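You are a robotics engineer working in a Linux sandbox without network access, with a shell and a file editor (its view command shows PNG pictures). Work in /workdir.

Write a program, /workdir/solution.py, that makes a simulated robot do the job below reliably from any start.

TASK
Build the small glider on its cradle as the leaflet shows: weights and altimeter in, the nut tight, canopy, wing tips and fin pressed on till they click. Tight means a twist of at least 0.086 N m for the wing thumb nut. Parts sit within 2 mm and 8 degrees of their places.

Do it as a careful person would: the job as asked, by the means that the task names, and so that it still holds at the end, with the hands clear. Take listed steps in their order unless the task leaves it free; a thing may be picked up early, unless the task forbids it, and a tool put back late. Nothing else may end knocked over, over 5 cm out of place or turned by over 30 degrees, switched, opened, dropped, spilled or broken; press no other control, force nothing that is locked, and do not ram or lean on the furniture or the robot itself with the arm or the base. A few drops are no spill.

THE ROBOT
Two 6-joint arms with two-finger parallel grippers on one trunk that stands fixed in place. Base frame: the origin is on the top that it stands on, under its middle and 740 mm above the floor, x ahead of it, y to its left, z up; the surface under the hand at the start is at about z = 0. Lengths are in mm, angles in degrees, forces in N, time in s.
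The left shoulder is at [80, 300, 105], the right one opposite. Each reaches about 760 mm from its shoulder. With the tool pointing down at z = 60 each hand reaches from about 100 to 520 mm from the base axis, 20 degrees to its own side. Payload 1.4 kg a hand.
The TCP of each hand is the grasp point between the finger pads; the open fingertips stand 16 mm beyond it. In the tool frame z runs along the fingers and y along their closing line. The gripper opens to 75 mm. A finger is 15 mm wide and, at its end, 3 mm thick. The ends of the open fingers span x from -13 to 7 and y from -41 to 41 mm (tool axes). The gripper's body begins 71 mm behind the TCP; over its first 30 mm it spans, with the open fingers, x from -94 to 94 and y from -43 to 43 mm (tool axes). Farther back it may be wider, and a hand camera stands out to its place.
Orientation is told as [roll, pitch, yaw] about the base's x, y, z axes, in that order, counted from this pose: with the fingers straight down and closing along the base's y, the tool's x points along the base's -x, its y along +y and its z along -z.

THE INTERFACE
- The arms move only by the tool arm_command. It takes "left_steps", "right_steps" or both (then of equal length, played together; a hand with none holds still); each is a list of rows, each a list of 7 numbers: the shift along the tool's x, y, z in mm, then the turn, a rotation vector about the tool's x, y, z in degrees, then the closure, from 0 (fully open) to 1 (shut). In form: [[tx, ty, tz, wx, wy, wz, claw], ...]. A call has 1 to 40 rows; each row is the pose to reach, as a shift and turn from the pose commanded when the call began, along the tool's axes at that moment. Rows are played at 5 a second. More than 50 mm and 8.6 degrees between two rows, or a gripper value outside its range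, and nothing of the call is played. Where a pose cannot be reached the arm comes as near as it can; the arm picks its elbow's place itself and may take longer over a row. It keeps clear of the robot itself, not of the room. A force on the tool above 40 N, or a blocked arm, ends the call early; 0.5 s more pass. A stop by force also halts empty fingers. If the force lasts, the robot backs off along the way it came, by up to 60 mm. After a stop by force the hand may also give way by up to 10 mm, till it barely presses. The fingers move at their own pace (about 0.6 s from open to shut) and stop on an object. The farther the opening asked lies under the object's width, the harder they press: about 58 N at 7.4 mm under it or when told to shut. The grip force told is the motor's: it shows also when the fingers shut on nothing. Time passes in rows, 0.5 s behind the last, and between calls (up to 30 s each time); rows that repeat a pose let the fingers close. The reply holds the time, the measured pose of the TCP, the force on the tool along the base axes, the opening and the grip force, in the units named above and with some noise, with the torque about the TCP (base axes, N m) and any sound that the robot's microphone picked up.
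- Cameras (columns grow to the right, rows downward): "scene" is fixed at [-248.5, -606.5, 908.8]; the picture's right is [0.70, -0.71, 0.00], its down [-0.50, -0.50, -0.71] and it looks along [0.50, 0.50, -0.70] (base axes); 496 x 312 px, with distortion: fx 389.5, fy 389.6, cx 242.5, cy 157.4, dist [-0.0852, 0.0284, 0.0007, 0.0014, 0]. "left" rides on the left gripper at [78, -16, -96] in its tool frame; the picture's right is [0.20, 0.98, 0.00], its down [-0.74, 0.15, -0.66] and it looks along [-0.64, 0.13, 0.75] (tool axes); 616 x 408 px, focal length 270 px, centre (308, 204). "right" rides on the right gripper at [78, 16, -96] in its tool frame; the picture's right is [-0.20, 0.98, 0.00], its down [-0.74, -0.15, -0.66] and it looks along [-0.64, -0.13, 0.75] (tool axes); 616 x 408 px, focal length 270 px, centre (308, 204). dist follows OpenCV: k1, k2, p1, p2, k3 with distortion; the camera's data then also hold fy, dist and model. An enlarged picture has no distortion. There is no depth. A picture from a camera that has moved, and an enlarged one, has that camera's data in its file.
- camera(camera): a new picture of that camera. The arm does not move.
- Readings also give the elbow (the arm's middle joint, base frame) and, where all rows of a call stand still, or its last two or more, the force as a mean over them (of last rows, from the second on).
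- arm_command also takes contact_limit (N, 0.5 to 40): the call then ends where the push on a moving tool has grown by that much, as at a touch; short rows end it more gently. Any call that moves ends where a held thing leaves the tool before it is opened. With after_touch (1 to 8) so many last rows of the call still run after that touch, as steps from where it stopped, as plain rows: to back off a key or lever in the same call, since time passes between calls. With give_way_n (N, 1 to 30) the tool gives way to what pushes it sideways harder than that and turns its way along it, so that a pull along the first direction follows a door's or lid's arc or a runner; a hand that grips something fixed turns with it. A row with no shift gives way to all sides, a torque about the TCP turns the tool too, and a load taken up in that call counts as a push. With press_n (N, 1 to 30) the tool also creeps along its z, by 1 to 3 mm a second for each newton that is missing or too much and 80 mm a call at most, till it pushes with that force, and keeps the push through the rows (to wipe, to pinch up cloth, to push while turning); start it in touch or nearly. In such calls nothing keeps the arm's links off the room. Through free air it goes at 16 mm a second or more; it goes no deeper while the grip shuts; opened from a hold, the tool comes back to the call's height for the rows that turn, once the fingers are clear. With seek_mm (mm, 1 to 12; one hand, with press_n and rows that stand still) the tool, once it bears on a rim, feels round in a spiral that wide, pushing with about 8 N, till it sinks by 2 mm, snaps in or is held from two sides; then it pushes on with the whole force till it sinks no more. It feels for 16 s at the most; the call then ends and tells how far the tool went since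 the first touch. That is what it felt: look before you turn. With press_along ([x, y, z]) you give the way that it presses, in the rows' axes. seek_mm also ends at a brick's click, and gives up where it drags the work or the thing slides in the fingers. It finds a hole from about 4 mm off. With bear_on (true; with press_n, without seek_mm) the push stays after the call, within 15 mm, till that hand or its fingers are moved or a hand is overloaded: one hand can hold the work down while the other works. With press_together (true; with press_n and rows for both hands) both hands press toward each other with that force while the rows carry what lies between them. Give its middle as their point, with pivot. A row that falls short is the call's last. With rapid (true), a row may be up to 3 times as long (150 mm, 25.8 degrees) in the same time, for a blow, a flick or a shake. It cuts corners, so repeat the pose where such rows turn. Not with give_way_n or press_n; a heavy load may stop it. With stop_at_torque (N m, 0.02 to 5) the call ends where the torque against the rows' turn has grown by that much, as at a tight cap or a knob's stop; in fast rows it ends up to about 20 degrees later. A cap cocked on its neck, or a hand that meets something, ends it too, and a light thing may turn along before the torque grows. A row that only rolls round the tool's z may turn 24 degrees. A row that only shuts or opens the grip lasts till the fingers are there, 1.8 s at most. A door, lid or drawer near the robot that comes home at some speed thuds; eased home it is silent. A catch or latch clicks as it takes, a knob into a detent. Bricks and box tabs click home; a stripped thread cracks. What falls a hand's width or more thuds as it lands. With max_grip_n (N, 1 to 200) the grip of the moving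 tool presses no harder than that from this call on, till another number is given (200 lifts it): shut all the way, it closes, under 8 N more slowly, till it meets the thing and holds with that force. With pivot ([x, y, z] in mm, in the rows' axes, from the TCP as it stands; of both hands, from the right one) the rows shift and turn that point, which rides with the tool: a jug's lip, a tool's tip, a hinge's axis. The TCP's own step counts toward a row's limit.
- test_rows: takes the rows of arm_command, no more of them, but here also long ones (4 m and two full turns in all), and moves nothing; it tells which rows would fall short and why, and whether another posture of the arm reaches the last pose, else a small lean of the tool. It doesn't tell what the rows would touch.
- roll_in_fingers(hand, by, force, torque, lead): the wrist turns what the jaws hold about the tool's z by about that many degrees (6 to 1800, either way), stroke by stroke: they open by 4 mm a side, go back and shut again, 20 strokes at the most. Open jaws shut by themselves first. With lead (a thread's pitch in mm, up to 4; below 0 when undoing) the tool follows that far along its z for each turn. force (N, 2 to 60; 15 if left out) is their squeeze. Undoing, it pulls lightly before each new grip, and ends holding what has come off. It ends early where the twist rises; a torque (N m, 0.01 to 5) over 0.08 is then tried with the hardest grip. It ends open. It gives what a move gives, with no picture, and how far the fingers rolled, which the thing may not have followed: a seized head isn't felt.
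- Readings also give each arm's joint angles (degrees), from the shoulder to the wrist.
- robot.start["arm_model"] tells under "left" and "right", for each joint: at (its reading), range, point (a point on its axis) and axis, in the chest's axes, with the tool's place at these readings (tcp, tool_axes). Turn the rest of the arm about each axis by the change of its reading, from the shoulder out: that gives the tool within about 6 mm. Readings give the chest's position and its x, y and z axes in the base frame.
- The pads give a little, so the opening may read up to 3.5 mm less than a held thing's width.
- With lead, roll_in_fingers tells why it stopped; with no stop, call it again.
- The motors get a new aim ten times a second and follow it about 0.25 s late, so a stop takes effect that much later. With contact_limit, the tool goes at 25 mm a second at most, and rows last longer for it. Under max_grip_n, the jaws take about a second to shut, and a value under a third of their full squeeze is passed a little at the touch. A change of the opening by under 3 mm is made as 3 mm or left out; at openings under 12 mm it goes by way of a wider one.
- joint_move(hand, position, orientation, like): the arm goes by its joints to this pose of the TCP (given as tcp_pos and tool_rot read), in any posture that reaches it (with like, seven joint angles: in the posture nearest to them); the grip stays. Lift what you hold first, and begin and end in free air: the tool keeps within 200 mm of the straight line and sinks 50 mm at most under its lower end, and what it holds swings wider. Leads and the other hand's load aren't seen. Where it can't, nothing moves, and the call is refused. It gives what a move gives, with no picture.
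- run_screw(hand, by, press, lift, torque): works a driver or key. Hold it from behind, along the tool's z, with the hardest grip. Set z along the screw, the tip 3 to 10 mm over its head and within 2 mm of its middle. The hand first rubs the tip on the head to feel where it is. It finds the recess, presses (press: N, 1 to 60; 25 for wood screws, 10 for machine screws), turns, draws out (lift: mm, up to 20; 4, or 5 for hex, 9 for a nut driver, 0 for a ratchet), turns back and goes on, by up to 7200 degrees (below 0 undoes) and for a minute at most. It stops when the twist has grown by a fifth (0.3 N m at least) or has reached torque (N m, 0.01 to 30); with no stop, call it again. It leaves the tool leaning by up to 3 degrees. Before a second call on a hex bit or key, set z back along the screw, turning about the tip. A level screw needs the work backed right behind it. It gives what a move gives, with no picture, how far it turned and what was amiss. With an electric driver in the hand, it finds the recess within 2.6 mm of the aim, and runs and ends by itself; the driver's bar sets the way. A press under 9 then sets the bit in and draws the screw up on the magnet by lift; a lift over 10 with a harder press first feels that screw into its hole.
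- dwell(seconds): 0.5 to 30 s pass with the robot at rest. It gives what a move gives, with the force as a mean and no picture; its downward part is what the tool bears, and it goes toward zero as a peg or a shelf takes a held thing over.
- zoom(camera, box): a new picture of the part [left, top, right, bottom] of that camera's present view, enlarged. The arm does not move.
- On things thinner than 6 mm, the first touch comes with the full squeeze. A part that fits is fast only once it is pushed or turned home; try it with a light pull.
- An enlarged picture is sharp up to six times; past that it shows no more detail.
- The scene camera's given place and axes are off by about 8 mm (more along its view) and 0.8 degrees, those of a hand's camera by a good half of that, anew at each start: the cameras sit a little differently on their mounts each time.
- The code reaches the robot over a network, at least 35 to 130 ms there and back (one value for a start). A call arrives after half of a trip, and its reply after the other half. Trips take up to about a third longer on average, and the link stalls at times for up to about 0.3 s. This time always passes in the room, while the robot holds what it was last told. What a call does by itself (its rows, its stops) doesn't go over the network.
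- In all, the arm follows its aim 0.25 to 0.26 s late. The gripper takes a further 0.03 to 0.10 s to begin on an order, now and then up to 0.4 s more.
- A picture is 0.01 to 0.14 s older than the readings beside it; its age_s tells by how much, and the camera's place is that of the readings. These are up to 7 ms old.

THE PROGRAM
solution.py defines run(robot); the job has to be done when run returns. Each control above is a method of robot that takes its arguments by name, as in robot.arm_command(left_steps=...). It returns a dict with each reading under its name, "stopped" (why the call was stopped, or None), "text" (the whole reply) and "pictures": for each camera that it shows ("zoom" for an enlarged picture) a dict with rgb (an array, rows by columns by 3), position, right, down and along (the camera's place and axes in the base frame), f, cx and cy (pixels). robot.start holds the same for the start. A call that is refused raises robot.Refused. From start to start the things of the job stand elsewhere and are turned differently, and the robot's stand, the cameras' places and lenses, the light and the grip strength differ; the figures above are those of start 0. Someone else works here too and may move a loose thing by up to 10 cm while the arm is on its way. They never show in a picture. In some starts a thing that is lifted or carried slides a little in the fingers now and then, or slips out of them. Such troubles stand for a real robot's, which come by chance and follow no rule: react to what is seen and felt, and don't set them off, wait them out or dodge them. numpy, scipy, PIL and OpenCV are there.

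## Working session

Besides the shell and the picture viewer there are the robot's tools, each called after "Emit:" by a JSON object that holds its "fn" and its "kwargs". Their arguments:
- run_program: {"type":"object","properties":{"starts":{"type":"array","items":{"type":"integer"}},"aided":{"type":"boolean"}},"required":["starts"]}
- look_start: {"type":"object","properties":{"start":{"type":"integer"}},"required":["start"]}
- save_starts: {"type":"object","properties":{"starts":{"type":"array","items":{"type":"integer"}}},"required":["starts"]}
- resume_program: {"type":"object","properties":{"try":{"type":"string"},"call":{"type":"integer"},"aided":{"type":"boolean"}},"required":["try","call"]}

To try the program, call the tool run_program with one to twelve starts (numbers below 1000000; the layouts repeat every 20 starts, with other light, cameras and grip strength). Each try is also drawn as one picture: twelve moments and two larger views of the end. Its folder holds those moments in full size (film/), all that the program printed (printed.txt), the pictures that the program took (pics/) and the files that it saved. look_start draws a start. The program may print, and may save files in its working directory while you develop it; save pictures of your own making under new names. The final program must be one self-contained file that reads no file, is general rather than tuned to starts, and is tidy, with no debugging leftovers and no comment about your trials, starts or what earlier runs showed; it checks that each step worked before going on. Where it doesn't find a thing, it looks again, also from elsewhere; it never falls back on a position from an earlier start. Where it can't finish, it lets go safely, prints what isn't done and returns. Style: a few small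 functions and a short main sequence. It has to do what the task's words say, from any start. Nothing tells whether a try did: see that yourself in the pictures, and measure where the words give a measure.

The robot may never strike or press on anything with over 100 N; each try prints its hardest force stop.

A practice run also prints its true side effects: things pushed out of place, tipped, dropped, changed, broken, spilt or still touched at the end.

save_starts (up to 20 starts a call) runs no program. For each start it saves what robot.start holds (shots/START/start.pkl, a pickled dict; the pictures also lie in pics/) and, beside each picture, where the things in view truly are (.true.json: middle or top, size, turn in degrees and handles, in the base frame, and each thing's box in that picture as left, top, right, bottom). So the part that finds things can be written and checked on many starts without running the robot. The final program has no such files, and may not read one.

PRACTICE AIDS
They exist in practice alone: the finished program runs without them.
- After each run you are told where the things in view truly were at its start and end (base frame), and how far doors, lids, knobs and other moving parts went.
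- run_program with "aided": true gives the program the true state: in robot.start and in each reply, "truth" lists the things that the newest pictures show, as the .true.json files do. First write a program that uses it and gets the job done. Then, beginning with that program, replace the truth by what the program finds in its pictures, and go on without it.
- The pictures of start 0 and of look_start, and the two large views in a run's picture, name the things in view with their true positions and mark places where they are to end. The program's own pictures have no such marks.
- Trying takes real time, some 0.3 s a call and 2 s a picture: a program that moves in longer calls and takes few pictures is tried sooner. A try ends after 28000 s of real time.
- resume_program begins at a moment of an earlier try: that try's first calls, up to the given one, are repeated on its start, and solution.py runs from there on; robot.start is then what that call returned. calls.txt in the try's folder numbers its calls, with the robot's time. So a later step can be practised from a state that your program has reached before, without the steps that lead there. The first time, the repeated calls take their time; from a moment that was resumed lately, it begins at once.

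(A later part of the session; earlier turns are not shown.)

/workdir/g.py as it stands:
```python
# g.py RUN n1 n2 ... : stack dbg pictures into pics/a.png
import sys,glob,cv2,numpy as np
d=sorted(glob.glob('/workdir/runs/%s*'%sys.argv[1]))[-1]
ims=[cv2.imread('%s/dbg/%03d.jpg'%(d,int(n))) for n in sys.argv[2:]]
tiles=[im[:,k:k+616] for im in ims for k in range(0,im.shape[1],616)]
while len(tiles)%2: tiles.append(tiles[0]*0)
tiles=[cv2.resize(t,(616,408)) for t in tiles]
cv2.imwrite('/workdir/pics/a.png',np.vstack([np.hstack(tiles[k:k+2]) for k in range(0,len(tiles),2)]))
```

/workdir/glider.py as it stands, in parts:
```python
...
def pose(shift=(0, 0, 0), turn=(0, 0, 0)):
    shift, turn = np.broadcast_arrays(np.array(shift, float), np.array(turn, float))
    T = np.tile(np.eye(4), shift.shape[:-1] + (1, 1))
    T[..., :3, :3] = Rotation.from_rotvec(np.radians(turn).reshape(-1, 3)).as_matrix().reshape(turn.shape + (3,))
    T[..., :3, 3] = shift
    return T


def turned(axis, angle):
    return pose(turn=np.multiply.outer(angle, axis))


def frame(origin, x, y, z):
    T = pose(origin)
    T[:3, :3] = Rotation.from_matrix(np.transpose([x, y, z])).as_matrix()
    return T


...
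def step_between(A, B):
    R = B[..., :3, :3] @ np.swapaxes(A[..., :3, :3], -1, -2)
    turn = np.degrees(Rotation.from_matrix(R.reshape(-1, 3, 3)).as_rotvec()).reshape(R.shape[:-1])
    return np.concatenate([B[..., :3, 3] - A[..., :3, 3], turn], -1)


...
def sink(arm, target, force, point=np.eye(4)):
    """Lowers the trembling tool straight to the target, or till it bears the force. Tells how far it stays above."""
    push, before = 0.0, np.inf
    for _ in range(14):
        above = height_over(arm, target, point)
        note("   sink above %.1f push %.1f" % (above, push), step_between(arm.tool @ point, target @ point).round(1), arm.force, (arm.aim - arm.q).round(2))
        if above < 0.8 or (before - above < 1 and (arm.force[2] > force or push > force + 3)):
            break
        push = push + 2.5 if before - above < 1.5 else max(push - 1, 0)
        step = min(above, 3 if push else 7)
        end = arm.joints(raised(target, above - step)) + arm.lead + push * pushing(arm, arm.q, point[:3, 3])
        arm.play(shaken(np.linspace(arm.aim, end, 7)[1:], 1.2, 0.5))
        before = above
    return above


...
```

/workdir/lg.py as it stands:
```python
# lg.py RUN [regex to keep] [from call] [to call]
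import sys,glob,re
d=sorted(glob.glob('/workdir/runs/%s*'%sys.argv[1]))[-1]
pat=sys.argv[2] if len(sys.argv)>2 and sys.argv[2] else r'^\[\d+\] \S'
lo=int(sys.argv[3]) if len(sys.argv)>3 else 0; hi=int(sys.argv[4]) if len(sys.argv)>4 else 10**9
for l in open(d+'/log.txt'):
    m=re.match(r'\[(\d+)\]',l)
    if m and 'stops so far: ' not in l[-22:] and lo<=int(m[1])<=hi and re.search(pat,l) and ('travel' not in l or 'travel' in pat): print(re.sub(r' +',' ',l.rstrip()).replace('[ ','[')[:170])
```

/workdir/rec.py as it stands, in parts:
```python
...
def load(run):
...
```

View /workdir/pics/a.png

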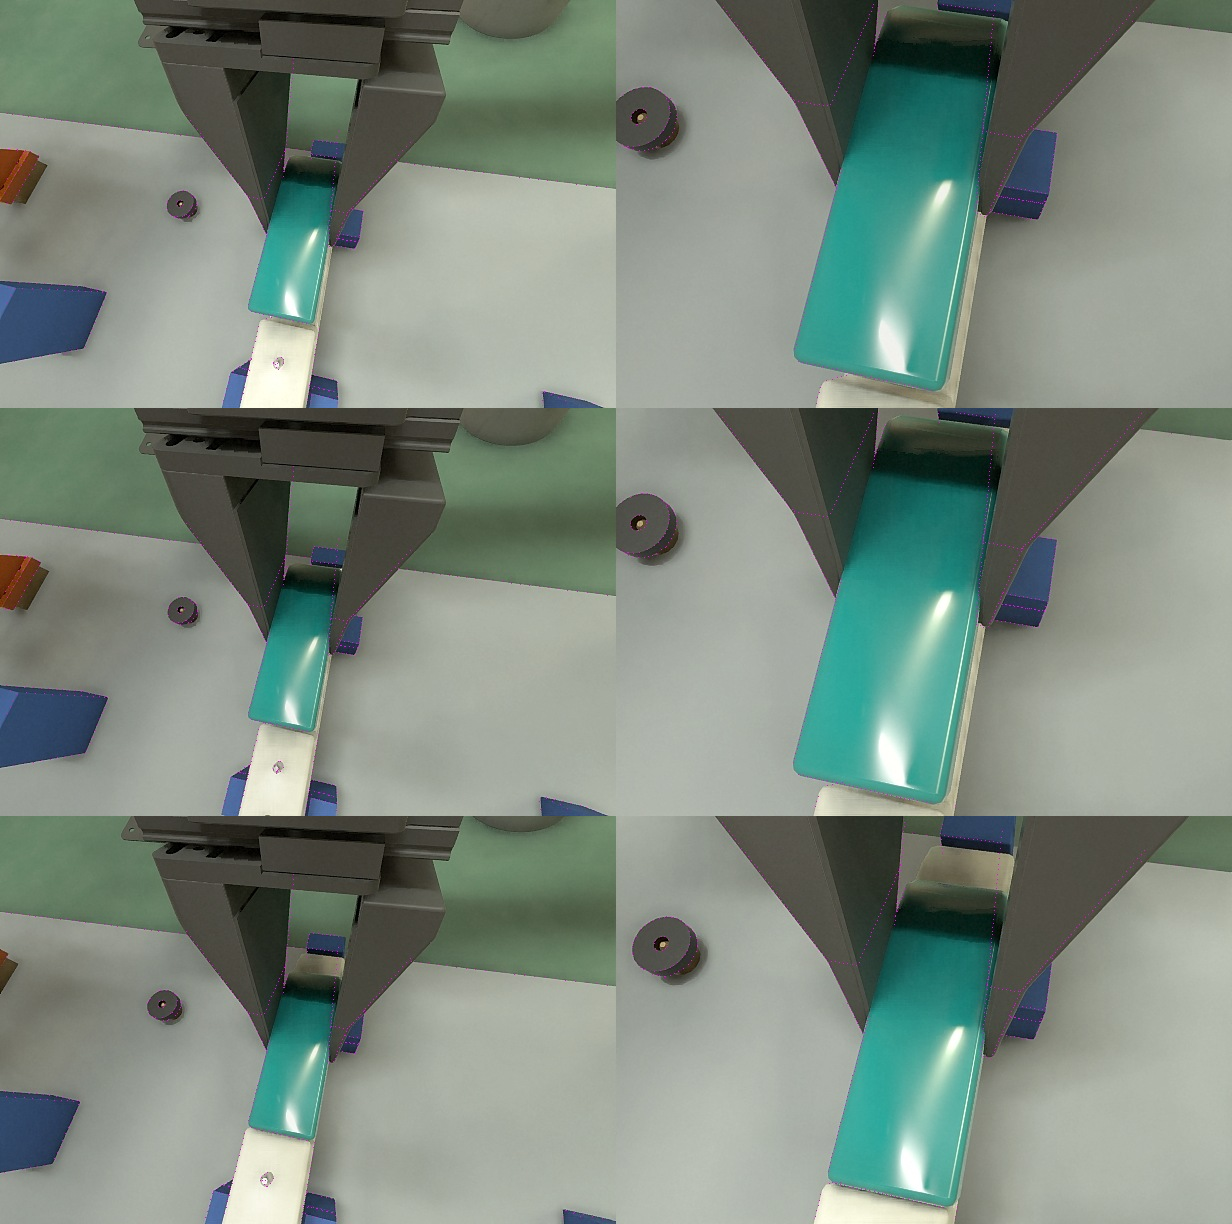

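```bash
cd /workdir && sed -i "s/'stops so far: ' not in l\[-22:\]/not re.search(r\"REPLY \\\\\\\\w+ {'stops so far\",l)/" lg.py && cat lg.py | tail -2; python lg.py 038_start70 'look|press|insert|REPLY|SETB' 199 298 | cut -c1-140; python g.py 038_start70 59 62 71
```

```text
    m=re.match(r'\[(\d+)\]',l)
    if m and not re.search(r"REPLY \\w+ {'stops so far",l) and lo<=int(m[1])<=hi and re.search(pat,l) and ('travel' not in l or 'travel' in pat): print(re.sub(r' +',' ',l.rstrip()).replace('[ ','[')[:170])
[199] REPLY joint_move {'stops so far': 1} ['stops so far: 1']
[199] SETBACK canopy stopped in row 4 (left hand): the arm was blocked; the commanded pose is now the measured one
[200] REPLY arm_command {'stops so far': 1} ['stops so far: 1']
[201] REPLY arm_command {'stops so far': 1} ['stops so far: 1']
[202] REPLY arm_command {'stops so far': 1} ['stops so far: 1']
[204] look #59 l trust 0.85 [-1.5 -0.2 -2.6 -0.2 0.5 -0.1] canop:1.00/135 grip [-0. 0. -0. 0. -0.2 -0.1]
[205] REPLY arm_command {'stops so far': 1} ['stops so far: 1']
[206] REPLY arm_command {'stops so far': 1} ['stops so far: 1']
[207] REPLY arm_command {'stops so far': 1} ['stops so far: 1']
[208] REPLY arm_command {'stops so far': 1} ['stops so far: 1']
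[210] look #60 l trust 0.82 [-1.1 -0.8 -0.7 0. 0.1 -0.1] fusel:0.70/126 canop:1.00/142 grip [-0.1 0. -0. 0. -0.1 -0.1]
[211] REPLY arm_command {'stops so far': 1} ['stops so far: 1']
[213] look #61 l trust 0.90 [-0.5 0.1 0.2 0. 0. -0. ] canop:1.00/141 grip [-0. -0. 0. -0. -0. 0.]
[214] REPLY arm_command {'stops so far': 1} ['stops so far: 1']
[216] look #62 l trust 0.90 [0.1 0.2 -0.1 -0. -0.1 0. ] canop:1.00/143 grip [-0. -0. 0. -0. -0.2 0. ]
[217] REPLY arm_command {'stops so far': 1} ['stops so far: 1']
[218] REPLY arm_command {'stops so far': 1} ['stops so far: 1']
[219] REPLY arm_command {'stops so far': 1} ['stops so far: 1']
[220] REPLY arm_command {'stops so far': 1} ['stops so far: 1']
[221] REPLY arm_command {'stops so far': 1} ['stops so far: 1']
[222] REPLY arm_command {'stops so far': 1} ['stops so far: 1']
[224] look #63 l trust 0.90 [0.8 0.1 1.8 0.1 -0.3 0.1] canop:1.00/128 grip [0.1 -0.1 0.1 -0. -0.4 0.1]
[224] insert [0.08 -0.2 5. 0.09 0.48 -0.4 ]
[225] REPLY arm_command {'stops so far': 1} ['stops so far: 1']
[227] look #64 l trust 0.85 [-0.5 -0.2 -1.2 -0.2 0.3 -0. ] canop:0.99/137 grip [-0.3 -0.2 0.2 0.1 -0.6 -0.3]
[228] REPLY arm_command {'stops so far': 1} ['stops so far: 1']
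[229] REPLY arm_command {'stops so far': 1} ['stops so far: 1']
[230] REPLY arm_command {'stops so far': 1} ['stops so far: 1']
[231] REPLY arm_command {'stops so far': 1} ['stops so far: 1']
[233] look #65 l trust 0.90 [-0.7 -0.1 -1.1 0.1 0.1 -0.1] canop:1.00/142 grip [-0.2 -0.1 0.1 0. -0.3 0.1]
[234] REPLY arm_command {'stops so far': 1} ['stops so far: 1']
[235] REPLY arm_command {'stops so far': 1} ['stops so far: 1']
[236] REPLY arm_command {'stops so far': 1} ['stops so far: 1']
[237] REPLY arm_command {'stops so far': 1} ['stops so far: 1']
[239] look #66 l trust 0.91 [0.8 0.2 0.7 -0.1 -0.1 0.2] canop:1.00/140 grip [-0.2 -0. 0. 0. -0.3 -0. ]
[240] REPLY arm_command {'stops so far': 1} ['stops so far: 1']
[241] REPLY arm_command {'stops so far': 1} ['stops so far: 1']
[242] REPLY arm_command {'stops so far': 1} ['stops so far: 1']
[243] REPLY arm_command {'stops so far': 1} ['stops so far: 1']
[244] REPLY arm_command {'stops so far': 1} ['stops so far: 1']
[245] REPLY arm_command {'stops so far': 1} ['stops so far: 1']
[246] REPLY arm_command {'stops so far': 1} ['stops so far: 1']
[247] REPLY arm_command {'stops so far': 1} ['stops so far: 1']
[248] REPLY arm_command {'stops so far': 1} ['stops so far: 1']
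[249] REPLY arm_command {'stops so far': 1} ['stops so far: 1']
[251] look #67 l trust 0.89 [1.3 0.7 2.2 0.2 -0.3 0.1] canop:1.00/127 grip [-0.1 -0. 0. -0. -0.3 0.1]
[251] insert [-0.06 0.52 5.25 0.01 0.34 -0.14]
[252] REPLY arm_command {'stops so far': 1} ['stops so far: 1']
[254] look #68 l trust 0.85 [-1.2 -0.3 -2.1 -0.1 0.3 -0.1] canop:1.00/131 grip [-0.1 0. -0. 0. -0.3 -0. ]
[255] REPLY arm_command {'stops so far': 1} ['stops so far: 1']
[256] REPLY arm_command {'stops so far': 1} ['stops so far: 1']
[257] REPLY arm_command {'stops so far': 1} ['stops so far: 1']
[259] look #69 l trust 0.89 [-0.1 -0.1 -0.5 -0. 0.1 -0.1] canop:0.98/139 grip [-0.1 0. -0. -0. -0.1 -0. ]
[260] REPLY arm_command {'stops so far': 1} ['stops so far: 1']
[261] REPLY arm_command {'stops so far': 1} ['stops so far: 1']
[262] REPLY arm_command {'stops so far': 1} ['stops so far: 1']
[263] REPLY arm_command {'stops so far': 1} ['stops so far: 1']
[264] REPLY arm_command {'stops so far': 1} ['stops so far: 1']
[266] look #70 l trust 0.83 [-0.6 -0.2 0.5 -0.1 0. -0. ] canop:1.00/141 grip [-0. -0. 0. -0. -0.2 0. ]
[267] REPLY arm_command {'stops so far': 1} ['stops so far: 1']
[268] REPLY arm_command {'stops so far': 1} ['stops so far: 1']
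[269] REPLY arm_command {'stops so far': 1} ['stops so far: 1']
[270] REPLY arm_command {'stops so far': 1} ['stops so far: 1']
[271] REPLY arm_command {'stops so far': 1} ['stops so far: 1']
[272] REPLY arm_command {'stops so far': 1} ['stops so far: 1']
[273] REPLY arm_command {'stops so far': 1} ['stops so far: 1']
[274] REPLY arm_command {'stops so far': 1} ['stops so far: 1']
[275] REPLY arm_command {'stops so far': 1} ['stops so far: 1']
[276] REPLY arm_command {'stops so far': 1} ['stops so far: 1']
[277] REPLY arm_command {'stops so far': 1} ['stops so far: 1']
[278] REPLY arm_command {'stops so far': 1} ['stops so far: 1']
[280] look #71 l trust 0.72 [1.9 1.7 1.1 -0.5 -0.3 0.9] board:0.60/160 canop:1.00/123 grip [-0.1 0. 0. -0. -0.1 0. ]
[280] insert [-1.75 -1.4 2.02 -0.17 0.79 0.44]
[281] REPLY arm_command {'stops so far': 1} ['stops so far: 1']
[281] press 6 [0.1 -2.4 9. ] [-113.96 -0.15 56.14]
[282] REPLY arm_command {'stops so far': 1} ['stops so far: 1']
[282] press 9 [-0.3 -1.7 12. ] [-114.78 -0.28 55.01]
[283] REPLY arm_command {'stops so far': 1} ['stops so far: 1']
[283] press 12 [0.2 0.4 12.2] [-114.83 0.14 53.95]
[284] REPLY arm_command {'stops so far': 1} ['stops so far: 1']
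[284] press 15 [-0.7 1.5 16.4] [-115.98 0.04 52.76]
[285] REPLY arm_command {'stops so far': 1} ['stops so far: 1']
[285] press 18 [0. 0.1 19.5] [-117.9 -0.36 51.82]
[286] REPLY arm_command {'stops so far': 1} ['stops so far: 1']
[286] press 21 [-1.4 2.1 20.7] [-118.11 -0. 50.37]
[287] REPLY arm_command {'stops so far': 1} ['stops so far: 1']
[287] press 24 [0.2 -0.1 25.9] [-120.26 0.57 47.86]
[288] REPLY arm_command {'stops so far': 1} ['stops so far: 1']
[288] press 27 [0.6 1.2 26. ] [-120.89 0.88 43.25]
[289] REPLY arm_command {'stopped': 'stopped in row 4 (left hand): the force on the tool passed its limit at 40 N (the readings are from aft
[290] REPLY joint_move {'stops so far': '2, the hardest at 40 N'} ['stops so far: 2, the hardest at 40 N']
[290] SETBACK canopy stopped in row 4 (left hand): the force on the tool passed its limit at 40 N (the readings are from after the stop); th
[291] REPLY arm_command {'stops so far': '2, the hardest at 40 N'} ['stops so far: 2, the hardest at 40 N']
[292] REPLY arm_command {'stops so far': '2, the hardest at 40 N'} ['stops so far: 2, the hardest at 40 N']
[293] REPLY arm_command {'stops so far': '2, the hardest at 40 N'} ['stops so far: 2, the hardest at 40 N']
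[294] REPLY arm_command {'stops so far': '2, the hardest at 40 N'} ['stops so far: 2, the hardest at 40 N']
[295] REPLY arm_command {'stops so far': '2, the hardest at 40 N'} ['stops so far: 2, the hardest at 40 N']
[296] REPLY arm_command {'stops so far': '2, the hardest at 40 N'} ['stops so far: 2, the hardest at 40 N']
[298] look #72 r trust 0.92 [-0.2 -0.1 0.2 -0.1 -0. -0.1]
```

View /workdir/pics/a.png

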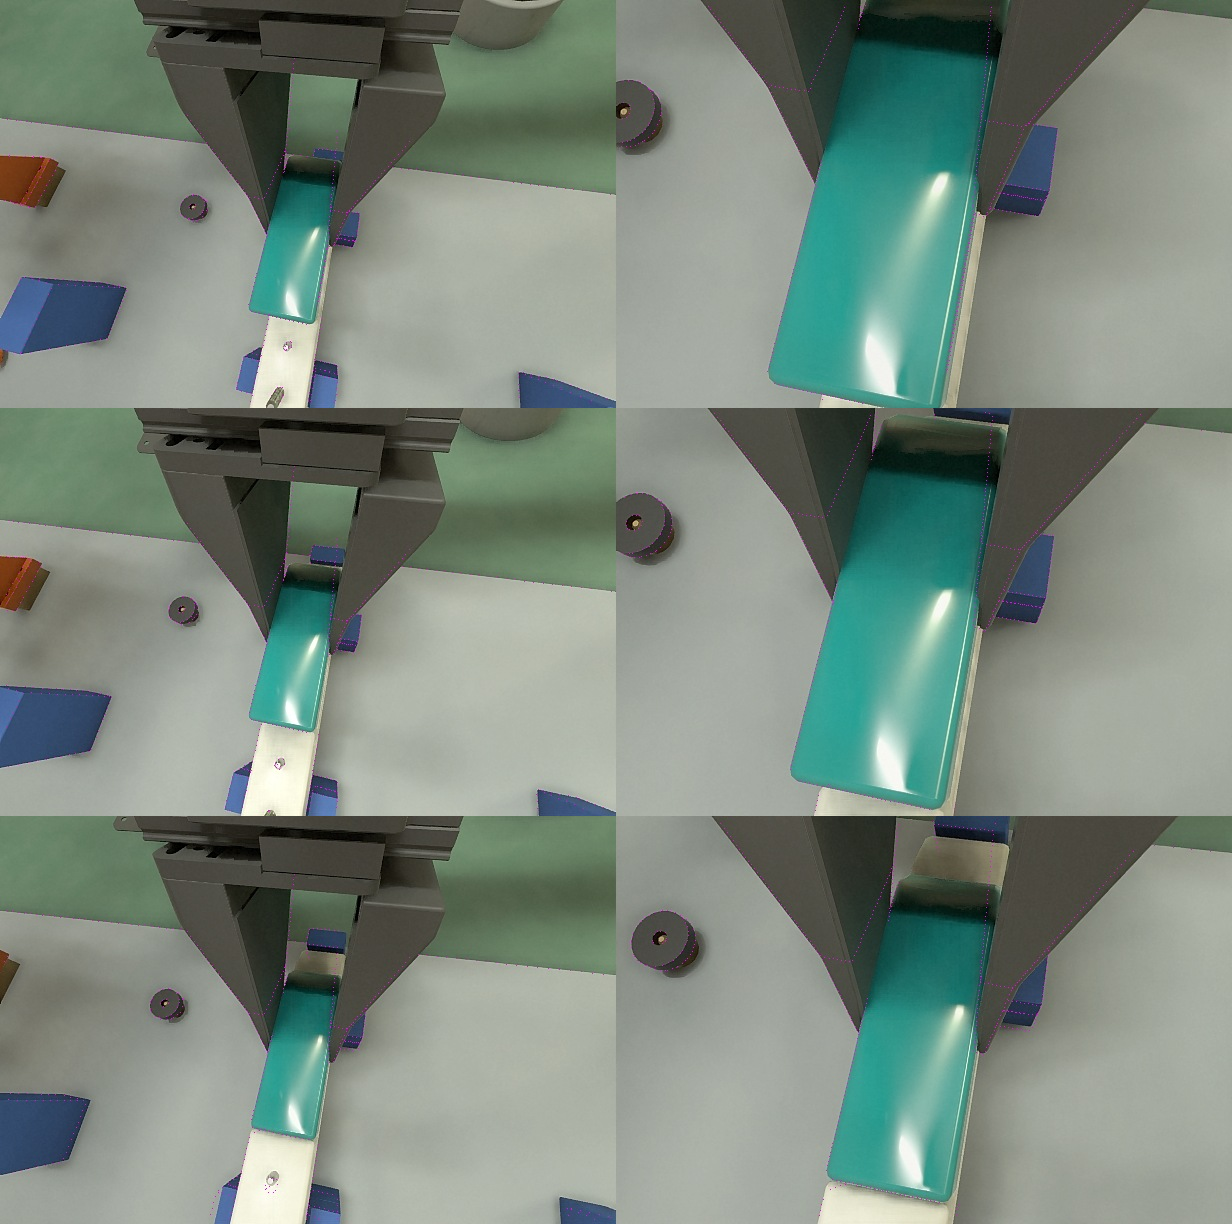

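```bash
cd /workdir && python - <<'EOF'
s=open('lg.py').read().replace('\\\\w+','\\w+'); open('lg.py','w').write(s)
import glob,re
for f in sorted(glob.glob('runs/0[23]*/log.txt')):
    L=open(f).read().split('\n')
    for i,l in enumerate(L):
        if 'CHECKPOINT in3' in l:
            j=i
            while 'sink above' in L[j-1] or 'look' in L[j-1] or 'insert' in L[j-1] or 'REPLY' in L[j-1]: j-=1
            print(f[5:17],[re.search(r'above (\S+)',x)[1]+'/'+re.search(r'\] \[.*? +(\S+) *\] \[',x)[1] for x in L[j:i] if 'sink' in x][1:],L[i-1][6:60],[x for x in L[j:i] if 'look' in x][-1].split()[3])
            k=i+1; o=[]
            while 'press' in L[k] or 'REPLY' in L[k]:
                o.append(L[k].split()[2] if 'press' in L[k] else 'SNAP' if 'snap' in L[k] else ''); k+=1
            print('     ',' '.join(o),[x for x in L[k:k+12] if 'seated' in x][:1])
EOF
python lg.py 038_start70 'look|press|insert|REPLY|SETB|second|grip|gap|plan|seat' 505 660 | cut -c1-140 | head -50
```

```text
033_start21/ ['13.2/1.1', '6.9/0.9', '2.5/1.', '0.6/3.5'] insert [ 1.39 -0.21  0.33 -0.21 -0.69  0.21] r
      6 9 12 15 SNAP 18 ['[264] seated [-0.08 -0.42 -0.02 -0.18 -0.05  0.73]']
034_start25/ ['14.6/0.3', '10.0/-0.2', '5.5/0.9', '5.3/4.4', '5.3/4.1', '4.5/5.4', '4.0/9.'] insert [-2.22 -0.48  4.32 -0.46  0.3  -0.49] l
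      6 9 12 15 SNAP 18 ['[256] seated [ 0.74  0.81 -1.41  0.49  0.23 -0.71] False']
037_start50/ ['9.6/1.8', '6.8/1.2', '6.5/3.3', '2.7/1.8', '2.9/1.1', '1.7/5.1', '0.7/7.6'] insert [ 0.19  0.26  3.55  0.49  0.48 -0.22] l
      6 9 12 SNAP 15 ['[243] seated [-0.09  0.14  3.52 -0.01  0.69  0.17] False']
037_start50/ ['14.0/-0.6', '8.0/0.3', '3.9/0.', '0.6/0.4'] insert [ 3.07  0.44  1.07  0.1  -0.48  0.12] r
      6 9 12 15 18 21 24 27 30 33 ['[302] seated [ 0.12  0.07  2.27 -0.32 -0.38  0.17] True']
038_start61/ ['14.4/0.4', '9.4/0.8', '4.7/-0.7', '4.5/2.7', '1.4/3.3', '1.5/4.', '1.1/5.2', '0.7/7.2'] insert [-0.04 -0.18  1.63 -0.46 -0.3   0.33] r
      6 9 12 15 SNAP 18 ['[246] seated [-0.09 -0.4  -0.31 -0.03 -0.15  0.59] True']
038_start70/ ['9.9/1.2', '5.0/3.3', '4.6/3.3', '3.7/4.6', '2.0/3.8', '3.0/5.6', '1.7/8.', '0.7/9.6'] insert [ 0.05  0.85  4.14 -0.03  0.51 -0.21] l
      6 9 12 15 18 21 24 27 30   []
038_start70/ ['10.8/2.6', '6.7/4.9', '6.5/4.8', '5.6/4.8', '4.0/4.9', '4.9/6.1', '3.7/7.6', '2.5/11.8', '1.2/14.', '0.5/14.8'] insert [-1.75 -1.4   2.02 -0.17  0.79  0.44] l
       6  9  12  15  18  21  24  27 SNAP  ['[298] seated [ 1.53 -0.02  0.55  0.83 -0.12 -0.18] True']
[521] look #112 r trust 0.96 [-0.1 0.1 0.1 0.1 -0. 0. ]
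[530] plan green wing tip 0.6 0.0 0.2 0.4 0.4 0
[534] look #113 l trust 0.95 [0.4 0.2 -0.6 0.3 0. -0.2]
[537] look #114 l trust 0.96 [-0.1 -0.4 -0.4 0. 0.1 -0.2]
[542] gap 55.1 56
[544] look #115 l trust 0.96 [0.2 -0.4 0.7 -0. -0.1 -0.1]
[544] grip [0.68 -0.15 0.36 0.23 -0.09 -0.22] True
[545] seat [(np.float64(0.0), 0)]
[548] look #116 l trust 0.92 [0.2 1.5 -0.1 -0.1 -0. 0.1] green:0.98/547 grip [0.5 -0.2 -1. -0. -0. -0. ]
[551] look #117 r trust 0.88 [-0.7 0.4 0.2 -0.1 -0. -0.5]
[551] second opinion -6.0 3 0.85 0.24 161.0 #118
[557] look #119 l trust 0.94 [-1.1 -1.1 -0.4 0.1 0.1 -0.2] green:0.74/536 grip [1.1 -1.1 0.8 -0.5 1.9 -0.3]
[561] look #120 l trust 0.94 [0.1 0.3 0. -0.1 -0. 0. ] green:0.73/538 grip [0.1 -0.1 -0.1 0.1 0.1 0. ]
[571] look #121 l trust 0.95 [0.8 0.2 1.6 -0.1 -0.3 0.1] green:0.73/534 grip [0.1 -0. -0.1 0. -0. 0. ]
[571] insert [0.28 -0.72 11.66 0.17 -0.83 0.2 ]
[574] look #122 l trust 0.91 [-0.3 0.2 -1.4 0. 0.3 0. ] green:0.70/557 grip [0. -0. -0.2 0.1 -0.1 0. ]
[577] look #123 r trust 0.80 [-0.7 0.9 -0.1 0. 0.1 0.4]
[577] second opinion 7.6 3 0.37 0.12 242.0 #124
[580] look #125 l trust 0.93 [0.2 0.2 -0.6 0.1 0. 0. ] green:0.73/533 grip [-0. -0. 0.2 -0. 0.1 -0.1]
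[588] look #126 l trust 0.95 [0.2 0.4 1.5 -0.1 -0.2 0.1] green:0.73/534 grip [0.1 0. -0.2 -0. -0. 0. ]
[588] insert [0.43 -0.54 12.08 -0.53 -0.6 0.07]
[591] look #127 l trust 0.92 [-0.2 -0.4 -1. -0.1 0.1 -0. ] green:0.71/553 grip [-0. -0. 0. 0.1 0. 0. ]
[594] look #128 r trust 0.77 [-0.2 -0.1 0. -0. 0. -0.1] canop:0.69/32 tailp:0.63/102
[594] second opinion 7.6 3 0.36 0.13 240.0 #129
[597] look #130 l trust 0.94 [0.1 0.4 -0.1 0. 0.1 -0. ] green:0.71/537 grip [0. 0. -0. -0. 0. 0.]
[605] look #131 l trust 0.94 [0.4 0.1 1. 0.1 -0.2 0.1] green:0.71/532 grip [0. 0. -0.1 -0. -0. 0. ]
[605] insert [0.79 -1.87 11.99 0.21 -0.7 0.14]
[608] look #132 l trust 0.92 [-0.5 -0.5 -0.7 -0.1 0.1 -0.1] green:0.70/558 grip [-0. -0. 0. 0.1 -0. 0. ]
[611] look #133 r trust 0.79 [-0.1 0.1 0. 0. -0. 0.1] tailp:0.64/117
[611] second opinion 7.6 3 0.36 0.11 240.0 #134
[616] look #135 l trust 0.95 [-0.4 -0.4 -0.3 0.1 0. -0.1] green:0.73/536 grip [0. -0. 0. -0.1 0.5 -0.1]
[621] look #136 l trust 0.94 [-0.1 -0.1 -0.2 0. 0. 0.1] green:0.74/538 grip [0. 0. -0.1 -0. -0. 0. ]
[631] look #137 l trust 0.94 [0.3 0.2 1.6 -0.1 -0.2 0. ] green:0.74/536 grip [0. -0. -0. 0. 0. -0.]
[631] insert [-0.6 0.74 11.9 0.01 -0.71 0.02]
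[632] SETBACK green wing tip it does not go in
[636] SETBACK green wing tip the arm fell short
[639] SETBACK green wing tip it found no way there; nothing moved
[642] SETBACK green wing tip it found no way there; nothing moved
[645] SETBACK green wing tip it found no way there; nothing moved
[648] SETBACK green wing tip it found no way there; nothing moved
```

```bash
cd /workdir && python lg.py 038_start61 '.' 646 700 | cut -c1-130 | grep -v hover;  python g.py 038_start61 139 141 147
```

```text
[646] look #135 r trust 0.93 [-0.3 0.4 -1.2 -0.2 0.1 0.2]
[646] CHECKPOINT p8_1
[646] seated [-0.1 0.45 0.92 0.18 -1.17 -0.11] True
[646] CHECKPOINT p8_2
[646] plan tailplane 5.4 0.5 2.6 2.4 0.7 0
[651] look #136 r trust 0.97 [-2. -3.1 -0.9 0.4 0.1 0. ]
[656] look #137 r trust 0.98 [1.7 2.1 3.8 0.3 -0.4 0. ]
[657] dip above 12.1 [-0.3 -1.8 -12.1 -0.8 0.9 -0.1] [2.5 2.1 1.2] [-0.06 -0.2 -0.61 0.09 -0.05 -0.03]
[658] dip above 4.8 [-0.4 -1.6 -4.8 -0.6 0.6 -0. ] [-3.6 -2.2 0. ] [-0.07 1.2 -1.16 0.76 -0.08 -0.04]
[659] dip above 0.2 [-0.5 -2.2 -0.2 -0.3 0.3 -0.1] [-2. -1.9 0.5] [-0.11 0.77 -0.55 0.51 -0.06 -0.06]
[660] gap 47.2 48
[662] look #138 r trust 0.92 [-1.6 -0.2 -2.1 -0.2 0.3 -0. ]
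[662] grip [-0.52 -0.08 -6.04 0.18 -0.3 -0.06] True
[663] CHECKPOINT p9_0
[663] seat [(np.float64(inf), 0), (np.float64(2.7), 3), (np.float64(1.3), 6), (np.float64(1.3), 9)]
[666] look #139 r trust 0.96 [-1.9 1.8 -1.3 -0. 0. 0.3] tailp:0.99/381 grip [-0.2 -0.1 -0. -0.2 0.1 0.4]
[669] look #140 l trust 0.90 [-0.2 0.8 1. 0.1 0.1 -0. ]
[669] second opinion -1.9 4 1.0 0.36 232.0 #141
[671] look #142 l trust 0.86 [0.3 0.3 -0.7 -0. 0. -0. ]
[673] dip above 5.9 [0.5 -0.8 -5.9 0.7 0.5 0.3] [0.8 0.3 0.4] [-0.09 -0.06 0.11 -0.24 -0.16 -0.27]
[674] dip above 3.2 [0.4 -0.8 -3.2 0.6 0.3 0.3] [0.7 0.1 0.1] [-0.1 1.06 -0.12 0.03 -0.18 -0.28]
[675] dip above 1.6 [0.5 -0.6 -1.6 0.4 0.2 0.3] [-0.1 -0.4 2.4] [-0.03 1.18 -0.11 0.04 -0.05 -0.22]
[676] dip above 1.5 [0.3 -0.7 -1.5 0.4 0.1 0.3] [-1.6 2.6 2.1] [-0.11 1.35 0.03 -0.1 -0.2 -0.28]
[677] dip above 1.4 [0.3 -0.7 -1.4 0.4 0.1 0.3] [-2. 2. 2.8] [-0.11 1.62 0.01 -0.07 -0.2 -0.28]
[679] press 12 [-0.3 0.3 12. ] [-52.05 75.62 80.92]
[683] look #143 r trust 0.93 [1.7 -0.3 -0.1 -0. 0.1 -0. ] tailp:0.94/371 grip [-0.5 -0. 0.4 0.2 0. -0.1]
[686] look #144 r trust 0.91 [0.7 -1.1 0.4 -0. -0.1 -0.1] tailp:0.95/372 grip [-0.3 -0.1 0.4 0. -0. -0. ]
[689] look #145 r trust 0.93 [-0.6 0.6 0.1 0. 0. 0. ] tailp:0.96/374 grip [-0.1 -0. 0.2 0. -0. -0. ]
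[689] dip above 12.5 [0.1 -0.7 -12.5 -0.2 0.9 -0.2] [-0.2 0. -0.9] [-0.04 0.04 -0.52 -0.06 -0.23 0.09]
[690] dip above 6.1 [-0.6 -0.4 -6.1 -0.2 0.5 -0.1] [0.8 -0.2 0.8] [0.03 1.37 -1.04 0.55 -0.17 0.02]
[691] dip above 2.6 [-0.1 -0.3 -2.6 -0. 0.1 -0.2] [0.3 -0.2 1.4] [0.01 1.63 -1.25 0.63 -0.19 0.05]
[692] dip above -0.7 [-0.2 -0.5 0.7 0.1 -0.1 -0.2] [-1.9 -1.6 1.8] [-0.04 1.6 -1.46 0.88 -0.26 0.02]
[692] sink above 3.3 push 0.0 [-0.2 -0.5 -3.3 0.1 -0.1 -0.2] [-1.9 -1.6 1.8] [-0.04 1.6 -1.46 0.88 -0.26 0.02]
[693] sink above 6.9 push 0.0 [-1.9 -0.2 -6.9 -0.4 0.8 -0.2] [1.3 0.5 1. ] [0.04 0.52 0.09 -0.19 0.05 0.23]
[694] sink above 1.9 push 2.5 [0.4 -0. -1.9 0. -0.4 0.2] [0.8 -1.6 0.7] [-0.06 0.94 -0.22 1.01 0.79 -0.23]
[695] sink above 1.3 push 1.5 [0.8 -0.9 -1.3 -0.2 -0.5 0.2] [-4. -0.6 2.4] [-0.11 0.52 0.34 -0.01 0.57 -0.46]
[696] sink above 0.8 push 4.0 [0.6 -0.4 -0.8 0. -0.5 0.2] [-0.4 -0.2 4.6] [-0.1 1.32 1.04 0.6 1.36 -0.32]
[697] sink above 0.1 push 6.5 [0.5 0.4 -0.1 -0.1 -0.2 0.4] [3.7 0.3 9.1] [0. 2.93 0.05 2.56 2.32 -0.38]
[699] look #146 r trust 0.90 [0.4 -0.2 2.5 0.3 -0.1 -0.1] tailp:0.95/351 grip [-0.1 -0. 0.2 0. -0.1 -0.2]
[699] insert [-0.34 0.16 6.38 0.48 -0.15 -0.2 ]
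```

View /workdir/pics/a.png

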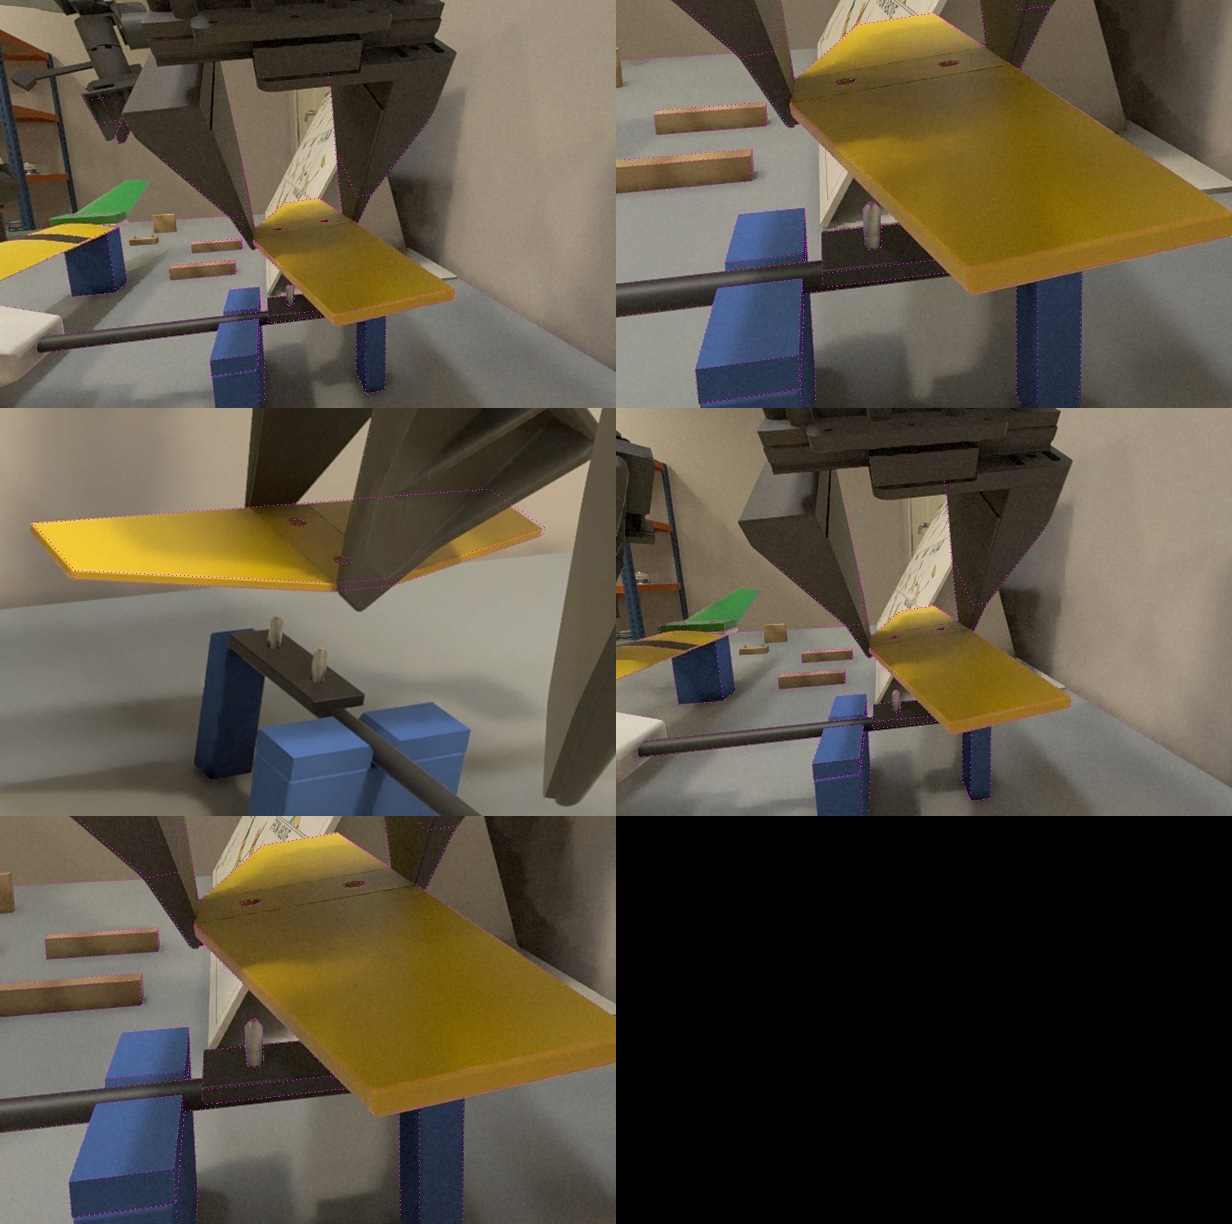

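```bash
cd /workdir && cat rec.py rp.py | head -40; cat > t.py <<'EOF'
from glider import *
f=open('runs/038_start61/rec.pkl','rb'); st=pickle.load(f); R=[]
while True:
    try: R.append(pickle.load(f))
    except EOFError: break
def tcp(r,s):
    return pose(r[s+'_tcp_pos'],Rotation.from_euler('xyz',r[s+'_tool_rot'],degrees=True).as_rotvec(degrees=True))@turned(Y,180)
cam=lambda p: frame(p['position'],p['right'],p['down'],p['along'])
M={s:inv(tcp(st,s))@cam(st['pictures'][s]) for s in ('left','right')}
last=st; out=[]
for i,(n,kw,r) in enumerate(R,1):
    if n in('camera','zoom'):
        s=kw['camera']; p=r['pictures'][s if n=='camera' else 'zoom']
        d=step_between(tcp(last,s),cam(p)@inv(M[s]))
        out.append((i,n,s,d,p.get('age_s')))
    else: last=r
for o in out:
    if 645<o[0]<700: print(*o)
D=np.array([o[3] for o in out if o[1]=='camera']); print(D.std(0),abs(D).max(0))
print(R[652][2].keys()); print(R[652][2]['text'][-600:]); print(R[654][2]['text'], R[654][2]['pictures']['right'].keys())
EOF
python t.py
```

```text
import pickle,glob,cv2
def load(run):
    d=sorted(glob.glob('/workdir/runs/%s*'%run))[-1]; f=open(d+'/rec.pkl','rb'); out=[]
    try:
        while True: out.append(pickle.load(f))
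    except EOFError: pass
    for n,k,r in out[1:]:
        for p in (r.get('pictures') or {}).values():
            if p['rgb'].ndim<3: p['rgb']=cv2.imdecode(p['rgb'],1)
    return out
# offline replay: bench,robot=replay(run,checkpoint,first_call_of_run)
from glider import *
import glider, glob, rec
class Replay:
    def __init__(s,calls,count): s.calls=calls; s.count=count; s.start={}
    def __getattr__(s,name):
        def call(**kw):
            n,k,r=s.calls.pop(0); s.count+=1
            assert n==name,(n,name,s.count); s.kw=k
            return r
        return call
def replay(run,cp,first):
    data=rec.load(run)[1:]
    robot=Replay(data,0); bench=resume(robot,run,cp); robot.calls=data[robot.count-first:]
    DEV['robot']=robot; DEV['dir']='/workdir/pics/rp'
    return bench,robot
def advance(bench,robot):
    "plays recorded moves up to the next picture; returns the arm that takes it"
    while robot.calls[0][0]!='camera':
        n,k,r=robot.calls.pop(0); robot.count+=1
        for a in bench.arms:
            if a.side+'_steps' in k or k.get('hand')==a.side: a.take_in(r)
    return bench.arms[robot.calls[0][1]['camera']=='right']
def relook(bench,robot):
    arm=advance(bench,robot); n=0
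    while robot.calls[1+n][0]=='zoom': n+=1
    return arm,bench.look(arm,*[(np.zeros(3),50)]*n)
646 zoom right [-0.02 -0.86 -0.08  0.11 -0.14 -0.07] 0.034
650 camera right [-0.81  0.27  0.17 -0.12 -0.03  0.  ] 0.017
651 zoom right [-0.81  0.27  0.17 -0.12 -0.03  0.  ] 0.041
655 camera right [-0.09  0.38  2.5   0.12 -0.31 -0.08] 0.034
656 zoom right [ 0.    0.38  2.64  0.14 -0.33 -0.07] 0.038
661 camera right [-1.03  0.06  0.05 -0.1  -0.05  0.03] 0.031
662 zoom right [-1.03  0.06  0.05 -0.1  -0.05  0.03] 0.035
665 camera right [-0.94 -0.09  0.12 -0.12 -0.06 -0.03] 0.036
666 zoom right [-0.93 -0.09  0.12 -0.12 -0.06 -0.03] 0.04
668 camera left [ 0.25 -0.14  0.1  -0.02 -0.01 -0.01] 0.029
669 zoom left [ 0.25 -0.14  0.11 -0.02 -0.02 -0.01] 0.03
671 camera left [ 0.21 -0.26 -0.05  0.02 -0.03 -0.  ] 0.018
682 camera right [-0.83 -0.13 -0.15 -0.17 -0.04 -0.03] 0.032
683 zoom right [-0.85 -0.13 -0.16 -0.17 -0.04 -0.02] 0.04
685 camera right [-0.9   0.04 -0.12 -0.18 -0.05  0.03] 0.038
686 zoom right [-0.9   0.04 -0.12 -0.18 -0.06  0.03] 0.028
688 camera right [-1.    0.23  0.12 -0.1  -0.04  0.01] 0.036
689 zoom right [-1.    0.23  0.12 -0.1  -0.04  0.01] 0.017
698 camera right [-1.16  0.24 -0.01 -0.14  0.01  0.02] 0.033
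699 zoom right [-1.17  0.24 -0.01 -0.13  0.02  0.02] 0.024
[0.57 0.41 0.33 0.1  0.08 0.05] [1.46 1.35 2.5  0.2  0.31 0.15]
dict_keys(['stopped', 'text', 'clock', 'left_tcp_pos', 'left_tool_rot', 'left_force', 'left_moment', 'left_finger_gap', 'left_finger_force', 'left_joint angles', 'left_elbow', 'right_tcp_pos', 'right_tool_rot', 'right_force', 'right_moment', 'right_finger_gap', 'right_finger_force', 'right_joint angles', 'right_elbow', "right joints allow a turn about the tool's z of", 'chest position', 'chest axes', 'pictures'])
.04, -0.02, 0.02]
left_finger_gap: 74.6
left_finger_force: 0.2
left_joint angles: [-15.2, -14.5, 0.0, 99.6, 79.5, 89.9, -0.1]
left_elbow: [15.1, 288.0, 361.2]
right_tcp_pos: [469.4, 126.0, 69.0]
right_tool_rot: [-1.2, -44.4, 87.6]
right_force: [3.9, 3.5, 0.8]
right_moment: [-0.03, 0.02, 0.0]
right_finger_gap: 66.3
right_finger_force: 0.2
right_joint angles: [40.3, 54.3, 0.0, 44.7, 46.5, 60.0, -37.3]
right_elbow: [238.9, -148.1, 259.2]
right joints allow a turn about the tool's z of: [160.0, -80.0]
chest position: [0.0, 0.0, 105.0]
chest axes: [[1.0, 0.0, 0.0], [0.0, 1.0, 0.0], [0.0, 0.0, 1.0]]
taken dict_keys(['position', 'right', 'down', 'along', 'f', 'cx', 'cy', 'age_s', 'rgb'])
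```

```bash
cd /workdir && python g.py 038_start70 116 117 118 124; python lg.py 038_start70 'travel|REPLY.*reach|SETB' 631 640;  python lg.py 038_start61 'travel|REPLY.*reach|SETB' 796 806; cat > t.py <<'EOF'
import rec,numpy as np
for run,lo,hi in (('038_start70',633,637),('038_start61',798,803)):
    R=rec.load(run)
    for i in range(lo,hi):
        n,kw,r=R[i]; print(i,n,list(kw),r.get('left_joint angles'),r.get('right_joint angles'),r.get('left_tcp_pos'),r.get('right_tcp_pos'),[l for l in r['text'].split('\n') if not l.startswith(('left_', 'right_', 'chest', 'clock','right j','left j'))])
EOF
python t.py
```

```text
[632] SETBACK green wing tip it does not go in
[634] travel left 4 0.0
[636] SETBACK green wing tip the arm fell short
[638] travel left 1 2.9
[639] SETBACK green wing tip it found no way there; nothing moved
[797] SETBACK tailplane it does not go in
[801] travel right 36 -17.9
[803] SETBACK tailplane the arm fell short
[805] SETBACK tailplane it found no way there; nothing moved
633 arm_command ['left_steps'] [44.2, 30.1, 0.0, 65.3, 68.5, 80.7, -47.2] [46.9, -23.2, 0.0, 105.2, 66.8, 87.2, -1.5] [379.2, -3.6, 128.3] [217.1, -122.2, 212.8] ['stops so far: 2, the hardest at 40 N']
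634 arm_command ['left_steps'] [44.2, 31.5, 0.0, 54.5, 77.1, 80.7, -47.2] [46.8, -23.2, 0.0, 105.2, 66.8, 87.2, -1.5] [379.3, -3.2, 165.7] [217.1, -122.2, 212.8] ['stops so far: 2, the hardest at 40 N']
635 arm_command ['left_steps'] [56.6, 28.9, 0.0, 70.2, 63.4, 85.5, -18.1] [46.8, -23.2, 0.0, 105.2, 66.8, 87.2, -1.5] [298.1, -59.6, 114.1] [217.1, -122.2, 212.8] ['left hand out of reach, approached as far as the arm can: row 6 (row 6: the arm would meet the other arm; short by 15.0 mm and 2.0 degrees)', 'stops so far: 2, the hardest at 40 N']
636 joint_move ['hand', 'position', 'orientation'] [56.5, 28.8, 0.0, 70.6, 63.2, 85.4, -18.2] [46.8, -23.2, 0.0, 105.2, 66.8, 87.2, -1.5] [297.7, -59.0, 112.8] [217.1, -122.2, 212.8] ['stops so far: 2, the hardest at 40 N']
798 arm_command ['left_steps'] [46.7, 18.9, 0.0, 90.6, 38.8, 88.9, 3.3] [14.0, 50.7, 0.0, 38.2, 68.7, 52.4, -67.5] [361.2, -27.7, 101.3] [567.5, -102.0, 117.5] []
799 arm_command ['left_steps'] [46.8, 19.0, 0.0, 84.0, 46.1, 89.0, 3.3] [14.0, 50.7, 0.0, 38.2, 68.7, 52.4, -67.5] [360.1, -27.4, 129.6] [567.6, -101.9, 117.6] []
800 arm_command ['right_steps'] [46.8, 19.0, 0.0, 84.0, 46.1, 89.0, 3.4] [14.0, 50.8, 0.0, 37.4, 69.1, 52.3, -67.5] [360.1, -27.5, 129.7] [568.3, -102.1, 120.3] []
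801 arm_command ['right_steps'] [46.8, 19.0, 0.0, 83.9, 46.1, 89.0, 3.4] [14.1, 47.2, 0.0, 37.1, 69.7, 52.3, -67.5] [360.2, -27.6, 130.0] [564.4, -101.7, 153.5] []
802 arm_command ['right_steps'] [46.8, 18.9, 0.0, 83.9, 46.1, 89.0, 3.4] [30.9, 39.9, 0.0, 49.9, 72.7, 77.7, -10.8] [360.0, -27.5, 130.5] [444.6, -38.2, 128.5] ['right hand out of reach, approached as far as the arm can: row 12 (row 12: the arm would meet the other arm; short by 15.0 mm and 5.0 degrees)']
```

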